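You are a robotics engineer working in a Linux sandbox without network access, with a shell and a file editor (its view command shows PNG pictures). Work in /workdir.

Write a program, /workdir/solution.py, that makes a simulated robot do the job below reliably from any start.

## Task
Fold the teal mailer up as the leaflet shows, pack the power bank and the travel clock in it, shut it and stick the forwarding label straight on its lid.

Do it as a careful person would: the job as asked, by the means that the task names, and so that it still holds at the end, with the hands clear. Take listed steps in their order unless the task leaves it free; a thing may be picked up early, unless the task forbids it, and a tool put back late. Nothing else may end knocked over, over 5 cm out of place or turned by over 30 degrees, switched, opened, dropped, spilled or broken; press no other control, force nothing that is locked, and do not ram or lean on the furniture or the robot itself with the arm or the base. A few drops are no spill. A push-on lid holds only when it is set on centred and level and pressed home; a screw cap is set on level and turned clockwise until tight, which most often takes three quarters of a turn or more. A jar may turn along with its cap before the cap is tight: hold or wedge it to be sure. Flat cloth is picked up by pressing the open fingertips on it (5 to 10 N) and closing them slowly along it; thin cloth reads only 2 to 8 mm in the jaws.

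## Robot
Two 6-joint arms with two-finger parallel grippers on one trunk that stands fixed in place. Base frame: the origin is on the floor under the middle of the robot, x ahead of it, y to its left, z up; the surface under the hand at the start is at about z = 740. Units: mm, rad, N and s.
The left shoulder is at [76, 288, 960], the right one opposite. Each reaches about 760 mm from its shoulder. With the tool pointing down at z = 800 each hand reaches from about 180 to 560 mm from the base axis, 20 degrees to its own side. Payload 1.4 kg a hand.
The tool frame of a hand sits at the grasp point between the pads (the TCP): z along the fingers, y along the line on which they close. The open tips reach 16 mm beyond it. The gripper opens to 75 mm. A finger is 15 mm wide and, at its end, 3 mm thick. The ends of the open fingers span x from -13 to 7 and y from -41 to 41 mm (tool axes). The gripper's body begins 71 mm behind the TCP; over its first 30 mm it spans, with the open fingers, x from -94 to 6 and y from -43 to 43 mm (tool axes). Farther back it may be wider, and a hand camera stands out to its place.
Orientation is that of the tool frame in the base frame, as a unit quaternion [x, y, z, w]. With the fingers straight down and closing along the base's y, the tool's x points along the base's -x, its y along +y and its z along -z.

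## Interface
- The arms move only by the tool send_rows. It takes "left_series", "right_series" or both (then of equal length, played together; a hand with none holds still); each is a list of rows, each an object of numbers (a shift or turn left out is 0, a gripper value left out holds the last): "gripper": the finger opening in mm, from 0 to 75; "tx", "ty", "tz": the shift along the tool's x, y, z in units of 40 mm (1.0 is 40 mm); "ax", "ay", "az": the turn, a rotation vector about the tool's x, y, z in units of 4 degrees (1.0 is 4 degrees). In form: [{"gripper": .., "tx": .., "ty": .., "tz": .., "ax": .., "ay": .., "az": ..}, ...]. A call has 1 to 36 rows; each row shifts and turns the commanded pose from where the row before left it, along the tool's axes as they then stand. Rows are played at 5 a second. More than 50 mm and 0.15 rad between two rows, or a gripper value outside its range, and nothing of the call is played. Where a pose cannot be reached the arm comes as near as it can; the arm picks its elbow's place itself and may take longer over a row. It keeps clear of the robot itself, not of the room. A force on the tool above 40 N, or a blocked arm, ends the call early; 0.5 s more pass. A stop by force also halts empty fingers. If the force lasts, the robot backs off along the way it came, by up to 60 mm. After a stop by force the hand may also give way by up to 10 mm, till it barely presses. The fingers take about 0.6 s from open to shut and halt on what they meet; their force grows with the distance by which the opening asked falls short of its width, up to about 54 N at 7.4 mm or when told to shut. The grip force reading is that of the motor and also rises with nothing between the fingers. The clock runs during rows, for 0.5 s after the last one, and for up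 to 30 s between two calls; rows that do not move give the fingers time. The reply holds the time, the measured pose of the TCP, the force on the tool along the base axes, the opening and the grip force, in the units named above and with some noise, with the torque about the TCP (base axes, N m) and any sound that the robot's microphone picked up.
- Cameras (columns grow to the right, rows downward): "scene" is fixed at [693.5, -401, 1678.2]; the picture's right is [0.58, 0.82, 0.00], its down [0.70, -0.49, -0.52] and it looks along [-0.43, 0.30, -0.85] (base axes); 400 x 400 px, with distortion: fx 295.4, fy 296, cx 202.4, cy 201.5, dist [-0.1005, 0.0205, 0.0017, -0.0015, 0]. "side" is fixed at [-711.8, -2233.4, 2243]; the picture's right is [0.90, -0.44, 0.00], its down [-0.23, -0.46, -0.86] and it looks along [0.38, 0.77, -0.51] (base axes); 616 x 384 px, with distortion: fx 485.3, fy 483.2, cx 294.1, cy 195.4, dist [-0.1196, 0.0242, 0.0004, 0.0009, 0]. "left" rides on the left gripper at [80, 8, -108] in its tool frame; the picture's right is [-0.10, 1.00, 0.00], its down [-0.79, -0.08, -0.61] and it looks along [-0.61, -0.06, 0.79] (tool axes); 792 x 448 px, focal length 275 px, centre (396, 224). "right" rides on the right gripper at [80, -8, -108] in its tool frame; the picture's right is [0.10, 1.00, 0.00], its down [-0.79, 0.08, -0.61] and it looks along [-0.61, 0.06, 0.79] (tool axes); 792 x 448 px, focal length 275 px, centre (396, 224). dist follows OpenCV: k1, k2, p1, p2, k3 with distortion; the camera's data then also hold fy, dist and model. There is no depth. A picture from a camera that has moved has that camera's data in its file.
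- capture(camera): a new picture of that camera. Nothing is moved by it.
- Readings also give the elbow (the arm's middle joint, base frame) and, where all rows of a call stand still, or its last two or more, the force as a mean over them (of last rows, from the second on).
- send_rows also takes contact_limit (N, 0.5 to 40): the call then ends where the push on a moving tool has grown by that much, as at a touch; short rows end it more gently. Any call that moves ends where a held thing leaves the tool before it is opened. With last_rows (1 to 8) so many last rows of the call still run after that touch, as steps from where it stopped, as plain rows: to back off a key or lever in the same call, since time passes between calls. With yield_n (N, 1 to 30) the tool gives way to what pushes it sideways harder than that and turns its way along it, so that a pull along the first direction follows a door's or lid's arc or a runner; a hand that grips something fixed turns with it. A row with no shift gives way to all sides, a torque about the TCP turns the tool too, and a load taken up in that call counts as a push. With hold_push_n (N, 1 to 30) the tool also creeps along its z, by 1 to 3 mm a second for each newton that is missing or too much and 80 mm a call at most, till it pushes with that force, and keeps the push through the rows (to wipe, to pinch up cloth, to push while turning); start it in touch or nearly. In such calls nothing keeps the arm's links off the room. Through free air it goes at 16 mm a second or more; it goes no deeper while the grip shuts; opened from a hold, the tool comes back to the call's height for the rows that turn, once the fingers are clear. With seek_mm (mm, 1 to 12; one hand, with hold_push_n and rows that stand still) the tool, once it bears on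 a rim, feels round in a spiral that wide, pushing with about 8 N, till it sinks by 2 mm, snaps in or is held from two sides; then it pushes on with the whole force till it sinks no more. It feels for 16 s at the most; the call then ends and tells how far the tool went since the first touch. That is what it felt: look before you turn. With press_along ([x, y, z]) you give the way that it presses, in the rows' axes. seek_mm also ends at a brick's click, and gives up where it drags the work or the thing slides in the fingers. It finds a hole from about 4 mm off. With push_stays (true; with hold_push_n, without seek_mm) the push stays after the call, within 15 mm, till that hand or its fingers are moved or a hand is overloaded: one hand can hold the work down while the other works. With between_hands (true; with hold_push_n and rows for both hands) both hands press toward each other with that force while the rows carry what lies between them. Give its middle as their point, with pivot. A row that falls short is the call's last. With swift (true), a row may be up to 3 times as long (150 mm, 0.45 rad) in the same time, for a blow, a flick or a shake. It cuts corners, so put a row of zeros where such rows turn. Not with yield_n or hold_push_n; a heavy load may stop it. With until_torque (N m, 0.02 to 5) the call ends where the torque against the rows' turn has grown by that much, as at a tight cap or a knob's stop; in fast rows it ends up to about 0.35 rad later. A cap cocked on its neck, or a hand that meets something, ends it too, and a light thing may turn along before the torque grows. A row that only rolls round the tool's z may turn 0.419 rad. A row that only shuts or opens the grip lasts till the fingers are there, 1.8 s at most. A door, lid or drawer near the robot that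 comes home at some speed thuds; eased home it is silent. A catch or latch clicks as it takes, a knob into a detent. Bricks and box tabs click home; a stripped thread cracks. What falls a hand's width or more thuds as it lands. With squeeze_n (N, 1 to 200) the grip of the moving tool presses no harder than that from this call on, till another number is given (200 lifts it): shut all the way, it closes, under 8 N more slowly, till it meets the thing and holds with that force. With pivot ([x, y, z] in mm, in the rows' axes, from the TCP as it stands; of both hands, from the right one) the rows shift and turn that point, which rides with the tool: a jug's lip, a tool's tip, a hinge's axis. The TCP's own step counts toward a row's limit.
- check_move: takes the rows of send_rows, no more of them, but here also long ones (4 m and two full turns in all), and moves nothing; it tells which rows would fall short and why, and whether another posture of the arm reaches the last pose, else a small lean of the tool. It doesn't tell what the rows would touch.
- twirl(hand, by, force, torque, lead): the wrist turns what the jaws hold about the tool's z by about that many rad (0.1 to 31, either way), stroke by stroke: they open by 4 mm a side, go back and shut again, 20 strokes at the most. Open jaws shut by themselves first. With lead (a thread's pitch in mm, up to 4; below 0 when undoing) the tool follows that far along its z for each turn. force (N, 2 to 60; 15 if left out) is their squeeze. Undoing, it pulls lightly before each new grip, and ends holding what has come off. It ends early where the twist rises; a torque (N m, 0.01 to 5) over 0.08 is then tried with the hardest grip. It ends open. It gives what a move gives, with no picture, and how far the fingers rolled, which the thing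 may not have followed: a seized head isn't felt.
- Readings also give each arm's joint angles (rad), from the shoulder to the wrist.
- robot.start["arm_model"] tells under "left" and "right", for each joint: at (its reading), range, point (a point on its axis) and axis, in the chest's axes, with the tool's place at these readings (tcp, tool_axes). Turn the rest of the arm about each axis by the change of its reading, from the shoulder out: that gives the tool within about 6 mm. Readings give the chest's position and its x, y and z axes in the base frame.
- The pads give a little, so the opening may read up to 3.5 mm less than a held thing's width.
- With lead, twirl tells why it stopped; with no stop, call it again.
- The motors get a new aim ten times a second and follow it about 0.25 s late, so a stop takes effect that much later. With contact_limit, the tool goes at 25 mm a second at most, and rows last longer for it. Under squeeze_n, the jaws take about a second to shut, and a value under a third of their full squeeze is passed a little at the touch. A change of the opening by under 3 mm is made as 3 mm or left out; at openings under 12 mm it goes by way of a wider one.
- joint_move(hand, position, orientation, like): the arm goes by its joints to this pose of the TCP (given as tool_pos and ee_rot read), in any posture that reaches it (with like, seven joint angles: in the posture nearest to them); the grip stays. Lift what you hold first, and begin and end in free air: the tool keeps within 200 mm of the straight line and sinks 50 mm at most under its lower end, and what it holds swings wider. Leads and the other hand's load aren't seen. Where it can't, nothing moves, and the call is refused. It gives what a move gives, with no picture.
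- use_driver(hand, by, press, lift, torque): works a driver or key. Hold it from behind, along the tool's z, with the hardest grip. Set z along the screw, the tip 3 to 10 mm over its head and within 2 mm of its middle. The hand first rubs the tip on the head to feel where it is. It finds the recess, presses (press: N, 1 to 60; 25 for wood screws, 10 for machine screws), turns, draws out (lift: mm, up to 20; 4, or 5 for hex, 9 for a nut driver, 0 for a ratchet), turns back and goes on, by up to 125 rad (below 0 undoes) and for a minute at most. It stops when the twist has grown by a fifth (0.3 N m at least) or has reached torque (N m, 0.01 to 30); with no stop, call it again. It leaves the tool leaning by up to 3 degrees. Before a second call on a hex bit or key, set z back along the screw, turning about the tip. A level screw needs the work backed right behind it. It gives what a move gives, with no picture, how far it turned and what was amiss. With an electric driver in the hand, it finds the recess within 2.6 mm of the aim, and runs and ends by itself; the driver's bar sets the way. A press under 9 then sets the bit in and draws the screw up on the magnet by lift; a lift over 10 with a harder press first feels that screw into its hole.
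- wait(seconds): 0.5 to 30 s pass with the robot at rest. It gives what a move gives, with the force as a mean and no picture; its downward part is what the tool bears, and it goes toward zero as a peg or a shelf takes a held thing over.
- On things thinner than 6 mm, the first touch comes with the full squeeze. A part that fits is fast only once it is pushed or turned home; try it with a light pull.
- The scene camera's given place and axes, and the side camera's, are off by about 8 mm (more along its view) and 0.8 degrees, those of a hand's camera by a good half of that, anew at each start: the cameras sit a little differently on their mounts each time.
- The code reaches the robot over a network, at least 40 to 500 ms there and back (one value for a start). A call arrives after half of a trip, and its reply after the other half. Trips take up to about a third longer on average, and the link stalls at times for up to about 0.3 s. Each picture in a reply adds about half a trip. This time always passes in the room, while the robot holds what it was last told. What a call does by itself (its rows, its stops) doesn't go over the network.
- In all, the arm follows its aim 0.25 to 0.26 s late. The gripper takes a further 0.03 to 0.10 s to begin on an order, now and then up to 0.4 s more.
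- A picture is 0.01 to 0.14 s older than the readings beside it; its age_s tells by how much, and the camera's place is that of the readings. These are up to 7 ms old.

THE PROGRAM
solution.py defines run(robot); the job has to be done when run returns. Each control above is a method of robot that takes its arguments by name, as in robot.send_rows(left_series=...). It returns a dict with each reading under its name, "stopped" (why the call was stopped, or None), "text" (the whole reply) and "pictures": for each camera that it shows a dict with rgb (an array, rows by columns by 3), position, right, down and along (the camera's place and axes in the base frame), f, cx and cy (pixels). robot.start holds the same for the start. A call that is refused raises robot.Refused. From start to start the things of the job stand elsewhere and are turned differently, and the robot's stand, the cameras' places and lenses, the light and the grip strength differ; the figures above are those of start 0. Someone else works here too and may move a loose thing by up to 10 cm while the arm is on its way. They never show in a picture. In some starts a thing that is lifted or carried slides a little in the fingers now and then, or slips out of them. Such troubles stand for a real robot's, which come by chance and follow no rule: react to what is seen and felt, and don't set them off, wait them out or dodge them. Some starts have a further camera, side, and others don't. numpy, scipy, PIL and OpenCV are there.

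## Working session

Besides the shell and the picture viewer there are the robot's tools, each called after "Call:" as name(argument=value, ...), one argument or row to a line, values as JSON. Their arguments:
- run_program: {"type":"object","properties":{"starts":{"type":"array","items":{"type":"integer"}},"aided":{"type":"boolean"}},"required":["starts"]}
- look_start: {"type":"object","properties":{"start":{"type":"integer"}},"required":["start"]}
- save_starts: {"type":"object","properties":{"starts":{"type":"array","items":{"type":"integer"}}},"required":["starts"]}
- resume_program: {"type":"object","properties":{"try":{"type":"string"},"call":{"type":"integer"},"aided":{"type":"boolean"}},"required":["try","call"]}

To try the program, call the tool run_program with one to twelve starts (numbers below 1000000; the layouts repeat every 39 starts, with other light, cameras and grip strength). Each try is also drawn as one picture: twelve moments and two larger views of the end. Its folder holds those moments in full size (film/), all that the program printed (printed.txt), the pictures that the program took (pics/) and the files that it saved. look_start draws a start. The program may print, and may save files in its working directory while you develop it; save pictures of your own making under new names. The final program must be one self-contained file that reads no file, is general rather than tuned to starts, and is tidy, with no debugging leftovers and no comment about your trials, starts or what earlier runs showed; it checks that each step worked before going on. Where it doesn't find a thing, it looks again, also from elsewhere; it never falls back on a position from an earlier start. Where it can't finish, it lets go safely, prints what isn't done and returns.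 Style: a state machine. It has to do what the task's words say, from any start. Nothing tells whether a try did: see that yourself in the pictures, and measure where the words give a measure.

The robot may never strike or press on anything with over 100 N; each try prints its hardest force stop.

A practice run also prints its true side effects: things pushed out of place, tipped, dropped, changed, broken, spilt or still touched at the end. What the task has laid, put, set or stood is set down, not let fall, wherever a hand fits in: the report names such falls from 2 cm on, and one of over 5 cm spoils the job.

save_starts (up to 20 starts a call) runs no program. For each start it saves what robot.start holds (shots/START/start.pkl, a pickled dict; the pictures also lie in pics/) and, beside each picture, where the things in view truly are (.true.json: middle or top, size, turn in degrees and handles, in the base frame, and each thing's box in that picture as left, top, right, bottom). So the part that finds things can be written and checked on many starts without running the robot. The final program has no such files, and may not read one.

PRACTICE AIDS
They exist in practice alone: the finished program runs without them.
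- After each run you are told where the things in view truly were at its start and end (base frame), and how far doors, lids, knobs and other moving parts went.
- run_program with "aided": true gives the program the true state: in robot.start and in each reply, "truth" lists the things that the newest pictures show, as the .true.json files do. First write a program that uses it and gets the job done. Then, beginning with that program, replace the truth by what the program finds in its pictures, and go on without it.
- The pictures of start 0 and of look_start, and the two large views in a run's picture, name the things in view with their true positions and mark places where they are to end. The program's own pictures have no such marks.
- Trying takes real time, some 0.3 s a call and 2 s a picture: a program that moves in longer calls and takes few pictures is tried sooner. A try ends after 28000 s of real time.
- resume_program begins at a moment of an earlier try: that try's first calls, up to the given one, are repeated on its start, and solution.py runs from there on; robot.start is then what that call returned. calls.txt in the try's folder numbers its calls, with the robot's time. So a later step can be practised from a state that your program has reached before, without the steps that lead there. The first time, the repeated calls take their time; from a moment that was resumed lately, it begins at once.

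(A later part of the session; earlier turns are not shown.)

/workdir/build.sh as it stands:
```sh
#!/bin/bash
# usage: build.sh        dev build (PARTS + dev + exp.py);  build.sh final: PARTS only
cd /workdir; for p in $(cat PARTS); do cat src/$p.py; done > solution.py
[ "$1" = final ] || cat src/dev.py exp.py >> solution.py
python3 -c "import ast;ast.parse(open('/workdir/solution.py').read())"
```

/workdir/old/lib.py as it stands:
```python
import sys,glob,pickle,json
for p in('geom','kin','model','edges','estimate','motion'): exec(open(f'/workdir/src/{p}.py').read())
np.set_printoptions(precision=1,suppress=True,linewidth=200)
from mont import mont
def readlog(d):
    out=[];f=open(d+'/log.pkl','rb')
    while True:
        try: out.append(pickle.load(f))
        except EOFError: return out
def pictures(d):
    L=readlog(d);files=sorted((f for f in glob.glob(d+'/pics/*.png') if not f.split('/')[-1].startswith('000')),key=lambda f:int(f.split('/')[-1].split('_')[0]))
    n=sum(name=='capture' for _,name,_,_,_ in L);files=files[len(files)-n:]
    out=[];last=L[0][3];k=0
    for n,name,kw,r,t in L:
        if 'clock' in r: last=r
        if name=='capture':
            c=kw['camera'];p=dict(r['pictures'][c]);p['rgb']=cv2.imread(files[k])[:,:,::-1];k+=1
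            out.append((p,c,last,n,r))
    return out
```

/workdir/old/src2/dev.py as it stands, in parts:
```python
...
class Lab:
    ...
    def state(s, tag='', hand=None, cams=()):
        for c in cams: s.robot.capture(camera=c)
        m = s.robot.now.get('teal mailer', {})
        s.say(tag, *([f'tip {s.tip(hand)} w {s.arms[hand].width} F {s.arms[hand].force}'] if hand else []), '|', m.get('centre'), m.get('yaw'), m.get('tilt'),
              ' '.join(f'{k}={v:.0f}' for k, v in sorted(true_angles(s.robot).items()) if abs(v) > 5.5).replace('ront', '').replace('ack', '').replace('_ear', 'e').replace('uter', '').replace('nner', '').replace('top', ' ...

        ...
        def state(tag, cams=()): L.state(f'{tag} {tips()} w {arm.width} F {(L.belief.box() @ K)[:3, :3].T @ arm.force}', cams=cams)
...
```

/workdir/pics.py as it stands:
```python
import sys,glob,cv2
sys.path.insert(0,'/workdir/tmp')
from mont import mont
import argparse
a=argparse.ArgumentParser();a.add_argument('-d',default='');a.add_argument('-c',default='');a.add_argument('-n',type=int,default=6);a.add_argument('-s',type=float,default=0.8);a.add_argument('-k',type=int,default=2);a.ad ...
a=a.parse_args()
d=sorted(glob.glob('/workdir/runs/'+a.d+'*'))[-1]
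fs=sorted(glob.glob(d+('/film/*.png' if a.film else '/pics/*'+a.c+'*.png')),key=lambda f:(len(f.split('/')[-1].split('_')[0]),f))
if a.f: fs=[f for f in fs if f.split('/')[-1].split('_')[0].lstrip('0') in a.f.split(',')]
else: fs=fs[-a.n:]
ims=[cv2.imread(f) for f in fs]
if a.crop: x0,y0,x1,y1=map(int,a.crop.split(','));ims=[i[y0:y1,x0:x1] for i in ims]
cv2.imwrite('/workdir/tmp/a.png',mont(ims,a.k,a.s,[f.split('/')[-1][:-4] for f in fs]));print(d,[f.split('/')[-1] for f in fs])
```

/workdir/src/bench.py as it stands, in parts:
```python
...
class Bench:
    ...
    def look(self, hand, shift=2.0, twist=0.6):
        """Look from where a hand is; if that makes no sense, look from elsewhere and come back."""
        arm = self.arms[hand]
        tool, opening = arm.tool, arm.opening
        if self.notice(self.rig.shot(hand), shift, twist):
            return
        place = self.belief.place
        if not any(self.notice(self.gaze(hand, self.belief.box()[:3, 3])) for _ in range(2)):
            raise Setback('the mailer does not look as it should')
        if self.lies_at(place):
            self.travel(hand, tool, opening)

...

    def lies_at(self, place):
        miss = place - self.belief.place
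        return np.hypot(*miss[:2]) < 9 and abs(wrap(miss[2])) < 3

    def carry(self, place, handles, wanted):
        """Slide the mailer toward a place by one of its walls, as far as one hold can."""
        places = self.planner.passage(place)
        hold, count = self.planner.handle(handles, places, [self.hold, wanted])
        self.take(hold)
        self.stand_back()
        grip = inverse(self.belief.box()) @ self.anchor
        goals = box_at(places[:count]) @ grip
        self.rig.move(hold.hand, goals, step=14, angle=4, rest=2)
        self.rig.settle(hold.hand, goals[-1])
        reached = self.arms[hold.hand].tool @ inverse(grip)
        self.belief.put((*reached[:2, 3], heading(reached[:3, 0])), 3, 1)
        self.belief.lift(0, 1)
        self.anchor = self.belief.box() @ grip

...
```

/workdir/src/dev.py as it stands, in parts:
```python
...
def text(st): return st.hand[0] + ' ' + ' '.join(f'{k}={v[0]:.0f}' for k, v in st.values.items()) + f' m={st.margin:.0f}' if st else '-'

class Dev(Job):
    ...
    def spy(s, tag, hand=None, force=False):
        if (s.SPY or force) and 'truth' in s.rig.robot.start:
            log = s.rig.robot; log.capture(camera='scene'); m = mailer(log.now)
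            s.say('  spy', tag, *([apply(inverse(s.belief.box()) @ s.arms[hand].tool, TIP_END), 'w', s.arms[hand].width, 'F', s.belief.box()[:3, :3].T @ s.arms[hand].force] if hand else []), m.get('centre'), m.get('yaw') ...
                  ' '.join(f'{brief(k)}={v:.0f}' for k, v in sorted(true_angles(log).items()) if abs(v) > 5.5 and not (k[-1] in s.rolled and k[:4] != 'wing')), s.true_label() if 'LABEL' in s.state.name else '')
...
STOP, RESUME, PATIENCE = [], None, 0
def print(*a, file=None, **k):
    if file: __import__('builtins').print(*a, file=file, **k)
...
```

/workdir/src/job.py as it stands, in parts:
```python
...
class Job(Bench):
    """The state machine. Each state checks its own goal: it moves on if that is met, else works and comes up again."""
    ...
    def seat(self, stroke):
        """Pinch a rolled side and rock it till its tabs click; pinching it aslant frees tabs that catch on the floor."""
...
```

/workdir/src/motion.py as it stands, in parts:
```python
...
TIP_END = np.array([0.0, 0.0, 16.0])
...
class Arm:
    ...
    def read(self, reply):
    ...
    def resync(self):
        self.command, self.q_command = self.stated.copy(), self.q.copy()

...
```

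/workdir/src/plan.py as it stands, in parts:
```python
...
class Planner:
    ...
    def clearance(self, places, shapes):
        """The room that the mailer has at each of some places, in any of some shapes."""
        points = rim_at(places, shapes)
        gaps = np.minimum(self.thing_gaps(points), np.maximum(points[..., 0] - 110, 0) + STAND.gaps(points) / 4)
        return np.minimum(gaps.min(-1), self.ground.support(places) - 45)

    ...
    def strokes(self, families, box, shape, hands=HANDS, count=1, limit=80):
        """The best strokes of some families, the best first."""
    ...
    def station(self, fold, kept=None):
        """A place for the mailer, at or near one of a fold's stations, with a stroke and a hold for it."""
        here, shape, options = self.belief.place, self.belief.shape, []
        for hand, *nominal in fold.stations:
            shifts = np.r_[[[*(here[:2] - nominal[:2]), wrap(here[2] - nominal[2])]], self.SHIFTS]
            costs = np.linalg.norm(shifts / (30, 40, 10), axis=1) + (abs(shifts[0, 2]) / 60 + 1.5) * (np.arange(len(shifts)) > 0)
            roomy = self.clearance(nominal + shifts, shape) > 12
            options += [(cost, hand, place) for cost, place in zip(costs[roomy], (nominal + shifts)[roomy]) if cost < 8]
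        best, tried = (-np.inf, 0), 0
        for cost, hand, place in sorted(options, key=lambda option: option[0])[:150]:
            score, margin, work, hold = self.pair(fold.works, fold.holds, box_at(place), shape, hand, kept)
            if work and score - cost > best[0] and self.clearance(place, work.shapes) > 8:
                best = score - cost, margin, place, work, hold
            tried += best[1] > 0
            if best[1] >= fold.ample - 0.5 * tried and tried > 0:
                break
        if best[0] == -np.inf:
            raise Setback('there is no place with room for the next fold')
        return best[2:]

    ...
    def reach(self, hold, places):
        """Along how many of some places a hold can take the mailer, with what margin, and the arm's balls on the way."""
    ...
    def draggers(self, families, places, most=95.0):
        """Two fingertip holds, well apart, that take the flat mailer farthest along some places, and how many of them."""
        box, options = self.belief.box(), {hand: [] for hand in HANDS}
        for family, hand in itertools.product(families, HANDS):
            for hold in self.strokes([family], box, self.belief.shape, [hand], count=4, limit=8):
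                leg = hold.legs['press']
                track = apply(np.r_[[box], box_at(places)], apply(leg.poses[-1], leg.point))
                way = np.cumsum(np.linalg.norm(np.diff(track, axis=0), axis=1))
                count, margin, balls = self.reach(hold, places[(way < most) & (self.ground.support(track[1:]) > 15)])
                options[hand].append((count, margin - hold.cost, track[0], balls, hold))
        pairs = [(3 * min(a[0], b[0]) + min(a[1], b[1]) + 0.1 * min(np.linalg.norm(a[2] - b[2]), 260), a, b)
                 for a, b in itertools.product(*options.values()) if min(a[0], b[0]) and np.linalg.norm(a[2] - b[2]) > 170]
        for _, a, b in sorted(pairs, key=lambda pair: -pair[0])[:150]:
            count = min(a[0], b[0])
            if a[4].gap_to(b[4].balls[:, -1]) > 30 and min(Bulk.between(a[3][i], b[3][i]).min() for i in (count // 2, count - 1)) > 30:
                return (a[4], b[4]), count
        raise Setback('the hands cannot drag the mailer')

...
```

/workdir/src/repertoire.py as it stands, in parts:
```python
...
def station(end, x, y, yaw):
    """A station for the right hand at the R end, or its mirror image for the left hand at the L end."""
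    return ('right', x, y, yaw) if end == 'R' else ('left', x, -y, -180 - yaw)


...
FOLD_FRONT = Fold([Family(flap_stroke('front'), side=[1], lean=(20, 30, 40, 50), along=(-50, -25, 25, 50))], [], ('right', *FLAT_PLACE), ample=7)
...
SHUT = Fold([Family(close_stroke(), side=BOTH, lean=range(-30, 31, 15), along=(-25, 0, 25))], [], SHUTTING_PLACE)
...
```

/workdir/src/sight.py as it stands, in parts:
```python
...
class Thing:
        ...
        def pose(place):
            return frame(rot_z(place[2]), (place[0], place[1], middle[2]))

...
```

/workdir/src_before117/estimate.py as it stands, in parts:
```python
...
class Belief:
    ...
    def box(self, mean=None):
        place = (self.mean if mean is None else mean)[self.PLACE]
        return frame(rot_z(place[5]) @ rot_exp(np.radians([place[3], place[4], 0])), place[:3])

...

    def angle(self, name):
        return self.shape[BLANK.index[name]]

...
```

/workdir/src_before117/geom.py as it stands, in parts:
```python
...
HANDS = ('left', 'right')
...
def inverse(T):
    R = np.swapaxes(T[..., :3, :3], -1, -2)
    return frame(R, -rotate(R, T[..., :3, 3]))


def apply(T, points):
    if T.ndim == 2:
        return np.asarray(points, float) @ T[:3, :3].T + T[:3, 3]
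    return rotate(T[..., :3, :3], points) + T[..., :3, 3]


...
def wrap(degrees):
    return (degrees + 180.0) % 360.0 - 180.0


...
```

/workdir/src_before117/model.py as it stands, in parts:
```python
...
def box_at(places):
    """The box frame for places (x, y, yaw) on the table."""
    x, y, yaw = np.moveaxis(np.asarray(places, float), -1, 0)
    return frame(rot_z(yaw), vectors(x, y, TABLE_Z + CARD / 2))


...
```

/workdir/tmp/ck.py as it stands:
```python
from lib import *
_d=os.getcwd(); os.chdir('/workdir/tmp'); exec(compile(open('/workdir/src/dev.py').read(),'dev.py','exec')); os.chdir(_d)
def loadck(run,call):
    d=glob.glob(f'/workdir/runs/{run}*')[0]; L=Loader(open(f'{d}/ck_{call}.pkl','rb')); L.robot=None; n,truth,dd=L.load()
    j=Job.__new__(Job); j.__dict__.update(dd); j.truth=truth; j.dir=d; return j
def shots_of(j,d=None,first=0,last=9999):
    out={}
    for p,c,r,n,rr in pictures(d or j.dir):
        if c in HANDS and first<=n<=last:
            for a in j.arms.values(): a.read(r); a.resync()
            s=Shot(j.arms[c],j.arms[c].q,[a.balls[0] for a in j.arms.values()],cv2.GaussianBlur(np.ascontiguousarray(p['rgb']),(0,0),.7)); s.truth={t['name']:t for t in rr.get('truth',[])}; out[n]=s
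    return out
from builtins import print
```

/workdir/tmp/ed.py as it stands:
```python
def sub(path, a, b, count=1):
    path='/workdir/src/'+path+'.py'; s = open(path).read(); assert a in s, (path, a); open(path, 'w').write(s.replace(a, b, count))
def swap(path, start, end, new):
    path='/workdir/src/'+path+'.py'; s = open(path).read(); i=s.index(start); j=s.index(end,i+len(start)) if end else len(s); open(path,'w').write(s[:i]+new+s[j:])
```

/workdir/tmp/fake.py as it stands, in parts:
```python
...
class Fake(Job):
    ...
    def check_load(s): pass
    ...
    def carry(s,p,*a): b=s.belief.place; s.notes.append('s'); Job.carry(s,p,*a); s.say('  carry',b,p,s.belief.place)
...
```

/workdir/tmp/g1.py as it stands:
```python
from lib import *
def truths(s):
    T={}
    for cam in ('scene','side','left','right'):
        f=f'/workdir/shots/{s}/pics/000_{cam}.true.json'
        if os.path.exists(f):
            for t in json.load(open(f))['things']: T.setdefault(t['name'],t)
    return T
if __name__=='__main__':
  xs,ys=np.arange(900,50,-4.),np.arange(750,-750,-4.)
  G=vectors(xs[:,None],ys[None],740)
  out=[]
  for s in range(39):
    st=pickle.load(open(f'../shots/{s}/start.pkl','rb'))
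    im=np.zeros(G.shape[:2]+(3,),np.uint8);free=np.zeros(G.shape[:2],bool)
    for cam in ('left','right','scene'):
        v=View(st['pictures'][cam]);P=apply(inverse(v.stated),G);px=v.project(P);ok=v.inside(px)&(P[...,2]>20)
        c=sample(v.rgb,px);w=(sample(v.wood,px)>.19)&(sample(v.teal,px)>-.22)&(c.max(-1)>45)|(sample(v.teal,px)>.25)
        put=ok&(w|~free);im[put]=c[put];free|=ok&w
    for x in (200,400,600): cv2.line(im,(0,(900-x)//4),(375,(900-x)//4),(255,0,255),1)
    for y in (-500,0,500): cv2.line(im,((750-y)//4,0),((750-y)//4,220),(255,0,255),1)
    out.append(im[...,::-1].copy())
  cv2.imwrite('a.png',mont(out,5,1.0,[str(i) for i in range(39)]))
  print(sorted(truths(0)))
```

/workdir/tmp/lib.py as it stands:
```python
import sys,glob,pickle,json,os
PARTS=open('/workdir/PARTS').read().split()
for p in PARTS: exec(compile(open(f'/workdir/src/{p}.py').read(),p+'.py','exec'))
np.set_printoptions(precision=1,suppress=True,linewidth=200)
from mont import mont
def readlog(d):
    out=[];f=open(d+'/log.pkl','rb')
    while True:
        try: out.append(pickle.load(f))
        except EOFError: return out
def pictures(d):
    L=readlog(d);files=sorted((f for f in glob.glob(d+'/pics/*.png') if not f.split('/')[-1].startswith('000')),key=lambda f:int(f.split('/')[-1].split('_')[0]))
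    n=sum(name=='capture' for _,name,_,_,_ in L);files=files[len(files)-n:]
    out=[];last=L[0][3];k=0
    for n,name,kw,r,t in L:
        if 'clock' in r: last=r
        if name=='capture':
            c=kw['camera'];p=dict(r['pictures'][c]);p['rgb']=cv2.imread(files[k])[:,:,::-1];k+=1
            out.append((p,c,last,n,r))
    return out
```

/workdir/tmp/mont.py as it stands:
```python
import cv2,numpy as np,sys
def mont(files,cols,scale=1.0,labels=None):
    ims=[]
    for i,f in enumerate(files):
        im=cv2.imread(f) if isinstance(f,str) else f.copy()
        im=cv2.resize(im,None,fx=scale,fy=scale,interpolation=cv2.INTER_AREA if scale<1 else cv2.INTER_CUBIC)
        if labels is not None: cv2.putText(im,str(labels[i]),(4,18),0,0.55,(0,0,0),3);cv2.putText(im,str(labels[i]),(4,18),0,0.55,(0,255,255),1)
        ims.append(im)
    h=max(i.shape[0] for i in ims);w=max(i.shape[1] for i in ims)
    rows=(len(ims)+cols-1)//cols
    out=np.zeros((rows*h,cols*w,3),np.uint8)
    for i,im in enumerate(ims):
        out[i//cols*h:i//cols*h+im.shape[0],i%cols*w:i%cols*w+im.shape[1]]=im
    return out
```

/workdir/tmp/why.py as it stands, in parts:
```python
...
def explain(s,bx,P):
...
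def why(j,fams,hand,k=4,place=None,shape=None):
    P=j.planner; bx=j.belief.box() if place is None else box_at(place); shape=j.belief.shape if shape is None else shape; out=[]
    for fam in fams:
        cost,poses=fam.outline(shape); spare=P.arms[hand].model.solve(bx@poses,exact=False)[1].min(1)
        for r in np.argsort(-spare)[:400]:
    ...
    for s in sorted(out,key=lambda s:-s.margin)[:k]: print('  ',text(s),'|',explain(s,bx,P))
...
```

```bash
cd /workdir && ./build.sh; awk '$1>=175' runs/118_start85/dev.txt | grep -v look | cut -c1-180 | head -12; grep '!!' runs/118_start85/dev.txt | cut -c1-260; cd tmp; cat > w2.py <<'E'
from why import *
j=loadck('118_start85',175); j.planner.failures=Counter(); P=j.planner
pl,w,h=P.station(FOLD_FRONT,None); print(j.belief.place,pl,text(w),explain(w,box_at(pl),P))
why(j,FOLD_FRONT.works,'right')
for k,b in P.blocks.items(): print(k,b.pose[:3,3],b.half)
for x in (340,370,400,430):
  for y in (-110,-75,-40,-5,30):
    print(x,y,[ (lambda st:(round(st[0].margin) if st else None))(P.strokes(FOLD_FRONT.works,box_at((x,y,yaw)),j.belief.shape,['right'])) for yaw in (-107,-119,-131,-143,-155)],P.clearance(np.array([(x,y,yaw) for yaw in (-107,-119,-131,-143,-155)],float),j.belief.shape).round())
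L=readlog('/workdir/runs/118_start85'); print(L[119][3]['text'][:600])
E
python3 w2.py; cd ..; python3 pics.py -d 118_start85 --film -n 1 -s 1 2>&1 | tail -1
```

```text
175 == FOLD_FRONT cpu 35 clock 431
176 XX the right hand has no room for its stroke fold_front:2457 stage:2337 choose:2918 choose:2117
177   spy at trouble [359.0, -1.0, 742.0] -141.0 0 feL=15 
177 == RECOVER cpu 42 clock 444
187 == FOLD_FRONT cpu 44 clock 460
188 XX the right hand has no room for its stroke fold_front:2457 stage:2337 choose:2918 choose:2117
189   spy at trouble [359.0, -1.0, 742.0] -141.0 0 feL=15 
189 == RECOVER cpu 51 clock 472
199 == FOLD_FRONT cpu 53 clock 488
200 XX the right hand has no room for its stroke fold_front:2457 stage:2337 choose:2918 choose:2117
201   spy at trouble [359.0, -1.0, 742.0] -141.0 0 feL=15 
201 == RECOVER cpu 59 clock 499
   !! 117 right hand out of reach, approached as far as the arm can: row 14 (row 14: the arm would meet the robot's body; short by 5.0 mm and 0.017 rad)
[ 365.4   -6.9 -141.8] [ 370.   -5. -143.] r side=1 lean=30 along=-50 m=2 0 other; 2 near body; 3 near spare j3@0
   r side=1 lean=30 along=-50 m=-3 | -3 near body; 2 other; 7 near spare j3@0
   r side=1 lean=20 along=-25 m=-9 | -9 shut body; -8 near body; -6 near spare j3@0
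   r side=1 lean=40 along=-50 m=-10 | -10 near body; 6 shut body; 7 iron card@0 back palm9
   r side=1 lean=50 along=-50 m=-15 | -15 over card@3 front_earR palm23; -15 back card@2 front_earR palm23; -15 iron card@0 front_earR palm23
feeder [492.  340.6 777. ] [60. 60. 38.]
travel clock [ 291.4 -419.8  749. ] [27. 36.  9.]
power bank [ 486.9 -427.9  748.5] [23.  44.   8.5]
340 -110 [None, None, None, None, 7] [-6. -6.  0. 18. 16.]
340 -75 [None, None, None, None, None] [ 7.  2. 12. 33. 18.]
340 -40 [None, None, None, None, None] [19. 16. 24. 33. 18.]
340 -5 [None, None, None, None, None] [32. 29. 34. 33. 18.]
340 30 [None, None, None, None, None] [42. 40. 48. 33. 18.]
370 -110 [None, None, -1, 13, 11] [-6. -6. -6. 16.  5.]
370 -75 [None, None, -1, 13, 10] [-6. -6. -6.  6. 34.]
370 -40 [None, None, -1, 2, 7] [-6. -6. -6. 12. 48.]
370 -5 [None, None, -1, 2, None] [ 6.  0.  7. 24. 48.]
370 30 [None, None, None, None, None] [12. 13. 19. 36. 48.]
400 -110 [None, 2, 10, 13, 11] [-6. -6. -6. -6. -6.]
400 -75 [None, 4, 11, 13, 11] [-6. -6. -6. -6.  7.]
400 -40 [None, 3, 10, 10, 7] [-6. -6. -6. -6. 19.]
400 -5 [None, 2, 10, 10, 2] [-6. -6. -6.  0. 21.]
400 30 [None, 0, 9, 6, None] [-6. -6. -6.  7. 34.]
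430 -110 [None, 6, 7, 13, 13] [-6. -6. -6. -6. -6.]
430 -75 [None, 6, 10, 13, 11] [-6. -6. -6. -6. -6.]
430 -40 [None, 6, 10, 13, 9] [-6. -6. -6. -6. -6.]
430 -5 [None, 6, 10, 7, 5] [-6. -6. -6. -6. -6.]
430 30 [None, 6, 9, 6, 2] [-6. -6. -6. -6.  6.]
clock: 294.6
left_tool_pos: [416.7, 110.5, 758.1]
left_ee_rot: [0.885, 0.462, -0.057, -0.016]
left_contact_force: [-0.3, -0.4, 1.5]
left_torque: [0.01, -0.09, 0.01]
left_grip_width: 0.0
left_gripper_force: 40.4
left_joint angles: [0.564, 0.815, 0.0, 1.587, 0.827, 1.491, -1.62]
left_elbow: [238.9, 187.1, 1141.1]
right_tool_pos: [246.1, -140.6, 759.0]
right_ee_rot: [0.521, 0.853, -0.006, 0.021]
right_contact_force: [0.5, 0.7, 2.0]
right_torque: [0.01, -0.07, -0.03]
right_grip_width: 0.0
right_gripper_force: 41.2
right_joint angles: [0.559, 0.302, 0.0, 2.501, 0.332, 1.613, 1.656]
right_elbow: [14
/workdir/runs/118_start85 ['11_556s.png']
```

```bash
cd /workdir && python3 - <<'E'
import sys; sys.path.insert(0,'tmp')
from ed import *
swap('bench','    def lies_at(self','    def carry(self','')
sub('estimate','    def angle(self, name):','''    def lies_at(self, places):
        miss = places - self.place
        return (np.hypot(miss[..., 0], miss[..., 1]) < 9) & (np.abs(wrap(miss[..., 2])) < 3)

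    def angle(self, name):''')
for f in ('bench','job'):
    s=open(f'src/{f}.py').read().replace('self.lies_at(','self.belief.lies_at('); open(f'src/{f}.py','w').write(s)
sub('plan',"""            shifts = np.r_[[[*(here[:2] - nominal[:2]), wrap(here[2] - nominal[2])]], self.SHIFTS]
""","""            elsewhere = self.SHIFTS[~self.belief.lies_at(nominal + self.SHIFTS)]
            shifts = np.r_[[[*(here[:2] - nominal[:2]), wrap(here[2] - nominal[2])]], elsewhere]
""")
sub('plan',"fold.ample - 0.5 * tried","fold.ample - 0.15 * tried")
sub('plan',"""        box, options = self.belief.box(), {hand: [] for hand in HANDS}
""","""        box, options = self.belief.box(), {hand: [] for hand in HANDS}
        overshot = places + 0.3 * (places - self.belief.place)
""")
sub('plan',"self.reach(hold, places[(way < most)","self.reach(hold, overshot[(way < most)")
E
grep -n lies_at tmp/fake.py; awk '/== BEND_TUCK/{f=1} f' runs/118_start80/dev.txt | cut -c1-200 | head -50; python3 pics.py -d 118_start80 --film -n 12 -s .5 -k 4 | cut -c1-200
```

```text
601 == BEND_TUCK cpu 91 clock 1255
601  take r side=-1 lean=45 along=0 m=22
603   look r 366 0.84 [425.   19.4 -90.3] d[1. 9. 1.] f=91 b=89
616  carry [426.2  19.7 -89.9] [430. -45. -47.] [429.2 -43.7 -46.7]
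617  stroke l side=1 lean=45 along=0 slope=30 back=20 m=16
619   look l 127 0.81 [427.7 -44.5 -46.3] d[-0. 10.  2.] f=90 b=89
629   look l 86 0.71 [430.6 -41.9 -46.5] d[-0. 11.  2.] f=90 b=89 tuck=58?(54)
629 == BEND_TUCK cpu 96 clock 1309
631   look l 281 0.80 [432.6 -43.7 -46.3] d[2. 9. 2.] f=90 b=89 tuck=53
631 == CURL_WINGS cpu 96 clock 1313
632  stroke l side=1 lean=-20 along=-165 first=-20 last=0 m=17
635   look l 414 0.85 [433.  -45.4 -46.6] d[2. 8. 1.] f=90 b=89 tuck=52
653   look l 300 0.85 [433.7 -46.8 -46.7] d[2. 7. 1.] f=89 b=89 tuck=50 wL=89
653 == CURL_WINGS cpu 98 clock 1350
658  carry [433.7 -46.8 -46.7] [ 430.    0. -130.] [ 430.5   -4.6 -130.1]
658  take l side=1 lean=45 along=20 m=5
664   look l 323 0.79 [ 428.6   -3.  -128.5] d[1. 5. 1.] f=91 b=89 tuck=49(54) wL=90?
673  stroke r side=-1 lean=-20 along=165 first=-20 last=0 m=14
675   look r 421 0.93 [ 430.3   -0.1 -128.8] d[2. 9. 1.] f=88 b=89 tuck=50 wL=90?
691   look r 246 0.90 [ 430.5    1.2 -128.8] d[ 2. 10.  1.] f=87 b=89 tuck=50 wR=89 wL=90?
691 == CURL_WINGS cpu 100 clock 1426
693   look r 185 0.89 [ 430.4    0.4 -128.9] d[2. 9. 1.] f=87 b=89 tuck=52 wR=91 wL=90?
698   look l 165 0.82 [ 430.9   -2.  -129.2] d[3. 7. 1.] f=89 b=89 tuck=54 wR=91 wL=91
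698 == SHUT cpu 101 clock 1444
699  stroke r side=-1 lean=30 along=0 m=17
701   look r 135 0.93 [ 429.8   -0.5 -128.8] d[2. 9. 1.] f=90 b=89 tuck=53 wR=91? wL=91
   !! 755 stopped in row 15 (right hand): the held thing left the tool; the commanded pose is now the measured one
757   look r 165 0.11 NO
757   look r 140 0.13 NO
757   look r 137 0.33 NO
759   look r 184 0.01 NO
759   look r 184 0.04 NO
759   look r 238 0.24 NO
761   look r 175 0.04 NO
761   look r 234 0.07 NO
761   look r 131 0.79 [ 446.8  -16.6 -190.1] d[ 4. 12.  2.] f=90 b=89 lid=42(28) tuck=96(80) wR=91? wL=91?
761 == SHUT cpu 105 clock 1567
761 XX no hand can shift the mailer shut:2692 stage:2325 carry:2925 carry:2190 handle:1454
762   spy at trouble [443.0, -29.0, 741.0] 168.0 0 b=90 f=90 lid=28 tuck=80 wL=90 wR=91 
762 == RECOVER cpu 106 clock 1567
774   look l 247 0.86 [ 446.8  -22.4 -190.1] d[4. 7. 2.] f=90 b=89 lid=30 tuck=96?(79) wR=91 wL=91?
774   look r 291 0.93 [ 446.5  -19.8 -190.4] d[3. 9. 2.] f=90 b=89 lid=31(28) tuck=78 wR=92 wL=91?
774   look l 311 0.88 [ 448.3  -22.5 -189.8] d[5. 6. 2.] f=90 b=89 lid=30 tuck=78 wR=90 wL=91?
774   look r 253 0.86 [ 446.5  -19.3 -190.4] d[ 4. 10.  2.] f=90 b=89 lid=31(28) tuck=78 wR=91 wL=91?
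774 == SHUT cpu 107 clock 1590
774 XX no hand can shift the mailer shut:2692 stage:2325 carry:2925 carry:2190 handle:1454
775   spy at trouble [443.0, -29.0, 741.0] 168.0 0 b=90 f=90 lid=28 tuck=79 wL=90 wR=91 
775 == RECOVER cpu 107 clock 1590
786   look l 253 0.85 [ 447.2  -22.4 -190. ] d[4. 7. 2.] f=90 b=89 lid=30 tuck=78? wR=91 wL=91?
786   look r 291 0.92 [ 446.3  -19.9 -190.3] d[3. 9. 2.] f=90 b=89 lid=31(28) tuck=78 wR=91 wL=91?
/workdir/runs/118_start80 ['00_0s.png', '01_60s.png', '02_128s.png', '03_200s.png', '04_312s.png', '05_486s.png', '06_753s.png', '07_931s.png', '08_1109s.png', '09_1373s.png', '10_1592s.png', '11_1654
```

```bash
cd /workdir/tmp && cat > r3.py <<'E'
from ck import *
import re
for s in map(int,sys.argv[1:]):
  t=open(f'/workdir/runs/118_start{s}/dev.txt').read(); c=int(re.findall(r'(\d+) == SHUT',t)[0]); e=int(re.findall(r'(\d+) == SHUT',t)[1])
  j=loadck(f'118_start{s}',c); L=readlog(f'/workdir/runs/118_start{s}'); box=j.belief.box(); print('##',s,re.findall(r'== SHUT.*\n(?:.*\n)*?.*stroke(.*)',t)[0])
  out=[]
  for n,name,kw,r,t in L[c+3:e]:
    if name=='send_rows':
        h='right' if 'right_series' in kw else 'left'; a=j.arms[h]; a.read(r); a.resync(); T=inverse(box)@a.tool
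        out.append(f"{n} {apply(T,TIP_END)[1:].round().astype(int)} w{a.width:.0f} F{(box[:3,:3].T@a.force).round().astype(int)}")
  print(' | '.join(out[::2]))
E
python3 r3.py 80 42 88; cd ..; grep "lid turns\|lid:" -r runs/118_start80/printed.txt | head -2; python3 pics.py -d 118_start80 -c right -n 40 | cut -c1-900
```

```text
## 80  r side=-1 lean=30 along=0 m=17
702 [ 59 195] w61 F[-1  1  3] | 704 [ 61 198] w61 F[ 6 -3 -3] | 706 [ 43 177] w61 F[-1 -1  4] | 708 [ 45 180] w61 F[ 7 -4 -1] | 710 [ 37 170] w61 F[ 1  0 -2] | 712 [ 32 163] w61 F[-5  5  2] | 714 [ 28 148] w58 F[ 4 -3  3] | 716 [ 21 145] w58 F[-6  5  3] | 718 [ 17 144] w56 F[0 2 5] | 720 [ 20 135] w53 F[ 5 -4  4] | 722 [ 26 137] w53 F[-2  0  1] | 724 [  9 126] w51 F[ 6 -1  3] | 726 [ -2 116] w51 F[-4  4  3] | 728 [-19 109] w51 F[-4  1  2] | 730 [-18 105] w51 F[ 2 -1  6] | 732 [-15  96] w51 F[-5  4  1] | 734 [-21  90] w51 F[-1  2  5] | 736 [-22  89] w51 F[-3  0  7] | 738 [-24  84] w51 F[-1  0  9] | 740 [-19  88] w51 F[ 5 -4 14] | 742 [-19  88] w51 F[ 3 -5 16] | 744 [-20  94] w59 F[ 4  0 17] | 746 [-27  93] w72 F[ 7 -1 22] | 748 [-25  92] w73 F[ 7 -3 22] | 750 [-17  77] w74 F[ 5 -2 19] | 752 [-18  76] w74 F[ 5 -2 21] | 754 [-18  75] w74 F[ 1 -3 21] | 756 [-48 120] w72 F[-2  1  0] | 760 [-52 139] w75 F[-4 -1  0]
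## 42  r side=-1 lean=30 along=0 m=15
669 [-60  92] w30 F[-1  4 -2] | 671 [ 73 243] w62 F[ 6 -3 -4] | 674 [ 64 194] w62 F[ 6 -3 -2] | 676 [ 64 204] w62 F[-1  0 -3] | 678 [ 48 179] w62 F[ 8 -3 -2] | 680 [ 42 165] w62 F[-1 -1  4] | 682 [ 40 155] w62 F[ 4 -2  2] | 684 [ 32 145] w59 F[-1  0  4] | 686 [ 22 144] w56 F[-4  3  2] | 688 [ 20 144] w56 F[0 1 2] | 690 [ 21 135] w52 F[ 5 -3  6] | 692 [  9 130] w52 F[ 3 -1  2] | 694 [-12 103] w52 F[-4  0  2] | 696 [-16  86] w52 F[0 0 5] | 698 [-18  89] w52 F[-3 -1  0] | 700 [-21  80] w52 F[-7  0  0] | 702 [-34  82] w58 F[ 0  0 -1] | 704 [-38  85] w58 F[ 4  0 -1] | 706 [-33  75] w72 F[ 3  0 -1] | 708 [-36  55] w72 F[ 1 -1  7] | 710 [-35  57] w72 F[-4 -1  2] | 712 [-38  56] w72 F[-4  1  2] | 714 [-50 119] w72 F[-5  1  0]
## 88  r side=-1 lean=30 along=-25 m=19
664 [ 65 242] w61 F[ 5 -5 -3] | 667 [ 59 198] w61 F[ 2 -2  0] | 669 [ 58 200] w61 F[-1  2 -2] | 671 [ 43 178] w61 F[ 6 -6 -2] | 673 [ 39 165] w61 F[ 2 -2  1] | 675 [ 35 170] w61 F[-6  6  2] | 677 [ 31 157] w61 F[-3  3  1] | 679 [ 22 144] w58 F[0 0 4] | 681 [ 18 141] w52 F[ 7 -4  2] | 683 [ 20 132] w52 F[ 5 -5  3] | 685 [  8 128] w52 F[-3  5  3] | 687 [ -5 117] w52 F[ 8 -3  6] | 689 [-18  95] w52 F[ 1 -1  7] | 691 [-23  79] w52 F[ 1 -1  6] | 693 [-26  78] w52 F[1 0 1] | 695 [-30  82] w58 F[4 0 4] | 697 [-41  55] w72 F[-1  1  4] | 699 [-51 122] w72 F[-4  0 -1]
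/workdir/runs/118_start80 ['341_right.png', '345_right.png', '402_right.png', '418_right.png', '429_right.png', '468_right.png', '534_right.png', '563_right.png', '566_right.png', '569_right.png', '585_right.png', '609_right.png', '616_right.png', '621_right.png', '628_right.png', '636_right.png', '638_right.png', '642_right.png', '649_right.png', '657_right.png', '659_right.png', '733_right.png', '749_right.png', '751_right.png', '760_right.png', '817_right.png', '819_right.png', '821_right.png', '828_right.png', '831_right.png', '834_right.png', '840_right.png', '843_right.png', '846_right.png', '852_right.png', '855_right.png', '858_right.png', '864_right.png', '867_right.png', '870_right.png']
```

```bash
cd /workdir; python3 pics.py -d 118_start80 -c right -f 760,817 -s .7 -k 2 | cut -c1-100
```

```text
/workdir/runs/118_start80 ['760_right.png', '817_right.png']
```

View /workdir/tmp/a.png

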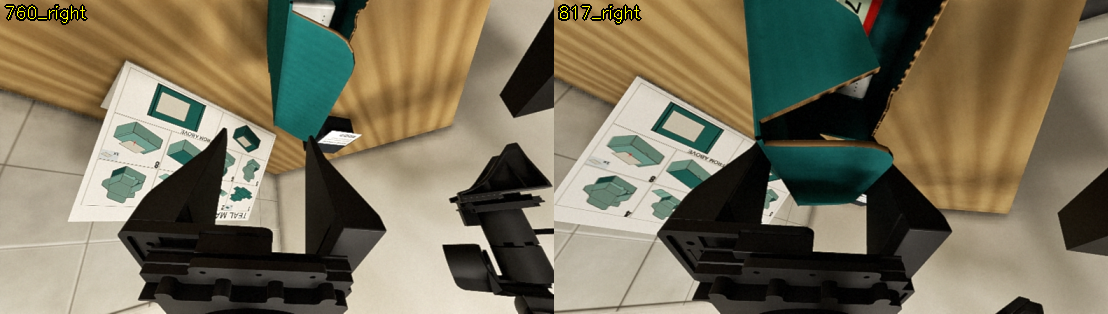

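```bash
cd /workdir && cat tmp/all.sh && python3 - <<'E'
import sys; sys.path.insert(0,'tmp')
from ed import *
sub('dev',"if (s.SPY or force) and","if (s.SPY is True or s.state.name in (s.SPY or ()) or force) and")
E
cat > exp.py <<'E'
STOP=[]; Dev.SPY=['SHUT']; PATIENCE=6
_follow=Dev.follow
def follow(s,stroke,name,part=slice(None),*a,**k):
    if s.state.name!='SHUT' or name not in ('swing','lower','press'): return _follow(s,stroke,name,part,*a,**k)
    for i in range(len(stroke.legs[name].poses)): k['offset']=_follow(s,stroke,name,slice(i,i+1),*a,**k)
    return k['offset']
Dev.follow=follow
E
./build.sh; cd tmp; timeout 200 python3 fake.py 7 | tail -25 | cut -c1-200
```

```text
#!/bin/bash
cd /workdir/tmp; export OMP_NUM_THREADS=1 OPENBLAS_NUM_THREADS=1
L=${@:-$(seq 0 38)}; echo $L | tr ' ' '\n' | xargs -P 2 -n 1 python3 fake.py > all.txt 2>&1; sort -n all.txt | cut -c1-200
7 51s calls 260+41 rows 2570 {'d': 5, 'P': 2, 't': 8, 's': 6} {'FOLD_EARS': 3.7} ROLL_SIDES: the tabs did not click home roll_sides roll seat
```

```bash
cd /workdir/tmp && cat fake.py | cut -c1-260
```

```text
from g1 import *
import time, traceback
class FLens(Lens):
    def __init__(s,p):
        Lens.__init__(s,p); s.k=list(p.get('dist',[0]*5))
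    def project(s,P):
        f=P[...,:2]/np.maximum(P[...,2:],1); r=np.minimum((f**2).sum(-1,keepdims=True),1.5)
        return f*(1+s.k[0]*r+s.k[1]*r*r)*s.focal+s.centre
class FShot:
    def __init__(s,p):
        s.lens=FLens(p); s.camera=frame(np.array([p['right'],p['down'],p['along']]).T,p['position']); s.image=np.ascontiguousarray(p['rgb'][...,:3])
    def hidden(s,P): return np.zeros(P.shape[:-1],bool)
def ground(job,st):
    g=Ground([FShot(p) for p in st['pictures'].values()],job.belief.box()@BLANK.frames(job.belief.shape),job.planner.blocks.values())
    free=g.room>0
    free[:int((470-60)/6),:int((500+780)/6)]=True
    g.room=6*ndimage.distance_transform_edt(ndimage.binary_fill_holes(free)); g.right=(0,min(np.polyval(g.right,450),-520)); g.near=(0,min(np.polyval(g.near,0),310)); return g
class FRig(Rig):
    heard=property(lambda s:'click click',lambda s,v:None)
    calls=rows=shots=0
    def play(s,moves,rest=0,**o):
        s.calls+=1
        for h,(c,op) in moves.items():
            a=s.arms[h]; st=a.even(c,op); s.rows+=len(st)+rest; a.q=a.q_command=st[-1][0]; a.width=a.opening=st[-1][1]
        return True
    def pause(s,t): pass
    def shot(s,h): s.shots+=1; return Shot(s.arms[h],s.arms[h].q,[a.balls[0] for a in s.arms.values()])
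Arm.commands=lambda s,path,forces=None,point=None: np.array(path).reshape(-1,6)
Thing.stays=lambda s,*a:True
class Robot:
    class Refused(Exception): pass
def text(st): return st.hand[0]+' '+' '.join(f'{k}={v[0]:.0f}' for k,v in st.values.items())+f' m={st.margin:.0f}' if st else '-'
RESULT=dict(front_earL=24)
class Fake(Job):
    def __init__(s,n,verbose):
        r=Robot(); r.start=st=pickle.load(open(f'/workdir/shots/{n}/start.pkl','rb')); Job.__init__(s,r); s.rig.__class__=FRig; s.verbose=verbose; s.notes=[]; s.n=n
        s.T=T=truths(n); m=T['teal mailer']; s.belief.put((*m['centre'][:2],m['yaw']),1,1)
        for i in s.items:
            t=T[i.name]; i.pose=frame(rot_z(t['yaw']),(*t['centre'][:2],TABLE_Z)); s.planner.blocks[i.name]=i.block
        l,f=T['forwarding label'],T.get('label feeder')
        away=np.subtract(l['centre'],f['centre']) if f else rot_z(l['yaw']-90)[:,0]
        yaw=max((l['yaw']+k for k in (90,270)),key=lambda a:rot_z(a)[:2,0]@away[:2])
        s.label.pose=frame(rot_z(yaw),(*l['centre'][:2],FEEDER_TOP)); s.planner.blocks['feeder']=Block(s.label.pose@frame(None,(-49,0,-38)),(60,60,38))
        s.planner.ground=ground(s,st); s.state=State.RAISE_EAR; s.least={}
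        for h in HANDS: s.rig.move(h,frame(DOWN,s.HOME*(1,SIDE[h],1)),WIDE)
    def say(s,*a):
        if s.verbose: print(*a)
    def step(s,state):
        s.say('==',state.name,f'{time.process_time():.0f}s',s.rig.calls); s.pending=state; s.visits[state]+=1
        if state.name==os.environ.get('STOP'): return State.DONE
        if s.visits[state]>14: raise Setback('loop')
        return getattr(s,state.name.lower())()
    def notice(s,*a): return True
    def inspect(s,*a): return True
    def shut_on(s,*a): pass
    def check_load(s): pass
    def spot(s,t,shots): s.planner.blocks.setdefault(t.name,t.block) if t is not s.label else 0; return True
    def inside(s,item,shot):
        x=-SLOT if not s.packed else SLOT; s.packed[item.name]=np.array([(x+d,0,17) for d in range(-20,20)]); return True
    def see_label(s,pose,hinge=None):
        s.gaze('right',pose[:3,3],215); return np.eye(4)
    def expect(s,**k):
        for n,a in k.items(): s.belief.expect(n,81 if n=='back' and 'back_earL' in k else a,1)
    def choose(s,*a):
        st=Job.choose(s,*a); s.say('  stroke',text(st)); s.least[s.pending.name]=min(s.least.get(s.pending.name,99),st.margin); return st
    def take(s,hold):
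        if not hold.same(s.hold): s.say('  take',text(hold)); s.notes.append('t')
        Job.take(s,hold)
    def carry(s,p,*a): b=s.belief.place; s.notes.append('s'); Job.carry(s,p,*a); s.say('  carry',b,p,s.belief.place)
    def drag(s,p): b=s.belief.place; s.notes.append('d'); Job.drag(s,p); s.say('  drag',b,p,s.belief.place)
    def set_aside(s):
        i=s.loads['right'].thing; Job.set_aside(s); s.say('  parked',i.name,i.pose[:2,3]); s.notes.append('P')
    def grasp(s,*a):
        st=Job.grasp(s,*a); s.say('  grasp',a[0].name,text(st[1])); return st
def one(n,verbose=False):
    t=time.process_time(); j=Fake(n,verbose); err=''
    try: j.run()
    except Exception as e: err=f'{j.pending.name}: {e} '+' '.join(f'{x.name}' for x in traceback.extract_tb(e.__traceback__)[3:])
    print(n,f'{time.process_time()-t:.0f}s calls {j.rig.calls}+{j.rig.shots} rows {j.rig.rows}',dict(Counter(j.notes)),{k:round(float(v),1) for k,v in j.least.items() if v<4},err,flush=True); return j
if __name__=='__main__':
    a=sys.argv[1:]; v='-v' in a
    for n in [int(x) for x in a if x!='-v'] or range(39): j=one(n,v)
```

```bash
cd /workdir/tmp && python3 - <<'E'
s=open('fake.py').read()
s=s.replace("    heard=property(lambda s:'click click',lambda s,v:None)\n","")
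s=s.replace("    def check_load(s): pass\n","    def check_load(s): pass\n    def seat(s,st): s.rig.clicks=2; Job.seat(s,st)\n")
open('fake.py','w').write(s)
E
timeout 300 python3 fake.py 7 | tail -25 | cut -c1-200; rm -rf /workdir/src_snap; (export OMP_NUM_THREADS=1 OPENBLAS_NUM_THREADS=1; nohup nice -n 15 python3 fake.py > all.txt 2>&1 &)
```

```text
7 65s calls 429+74 rows 4155 {'d': 5, 'P': 2, 't': 18, 's': 10} {'FOLD_EARS': 3.7} 
```

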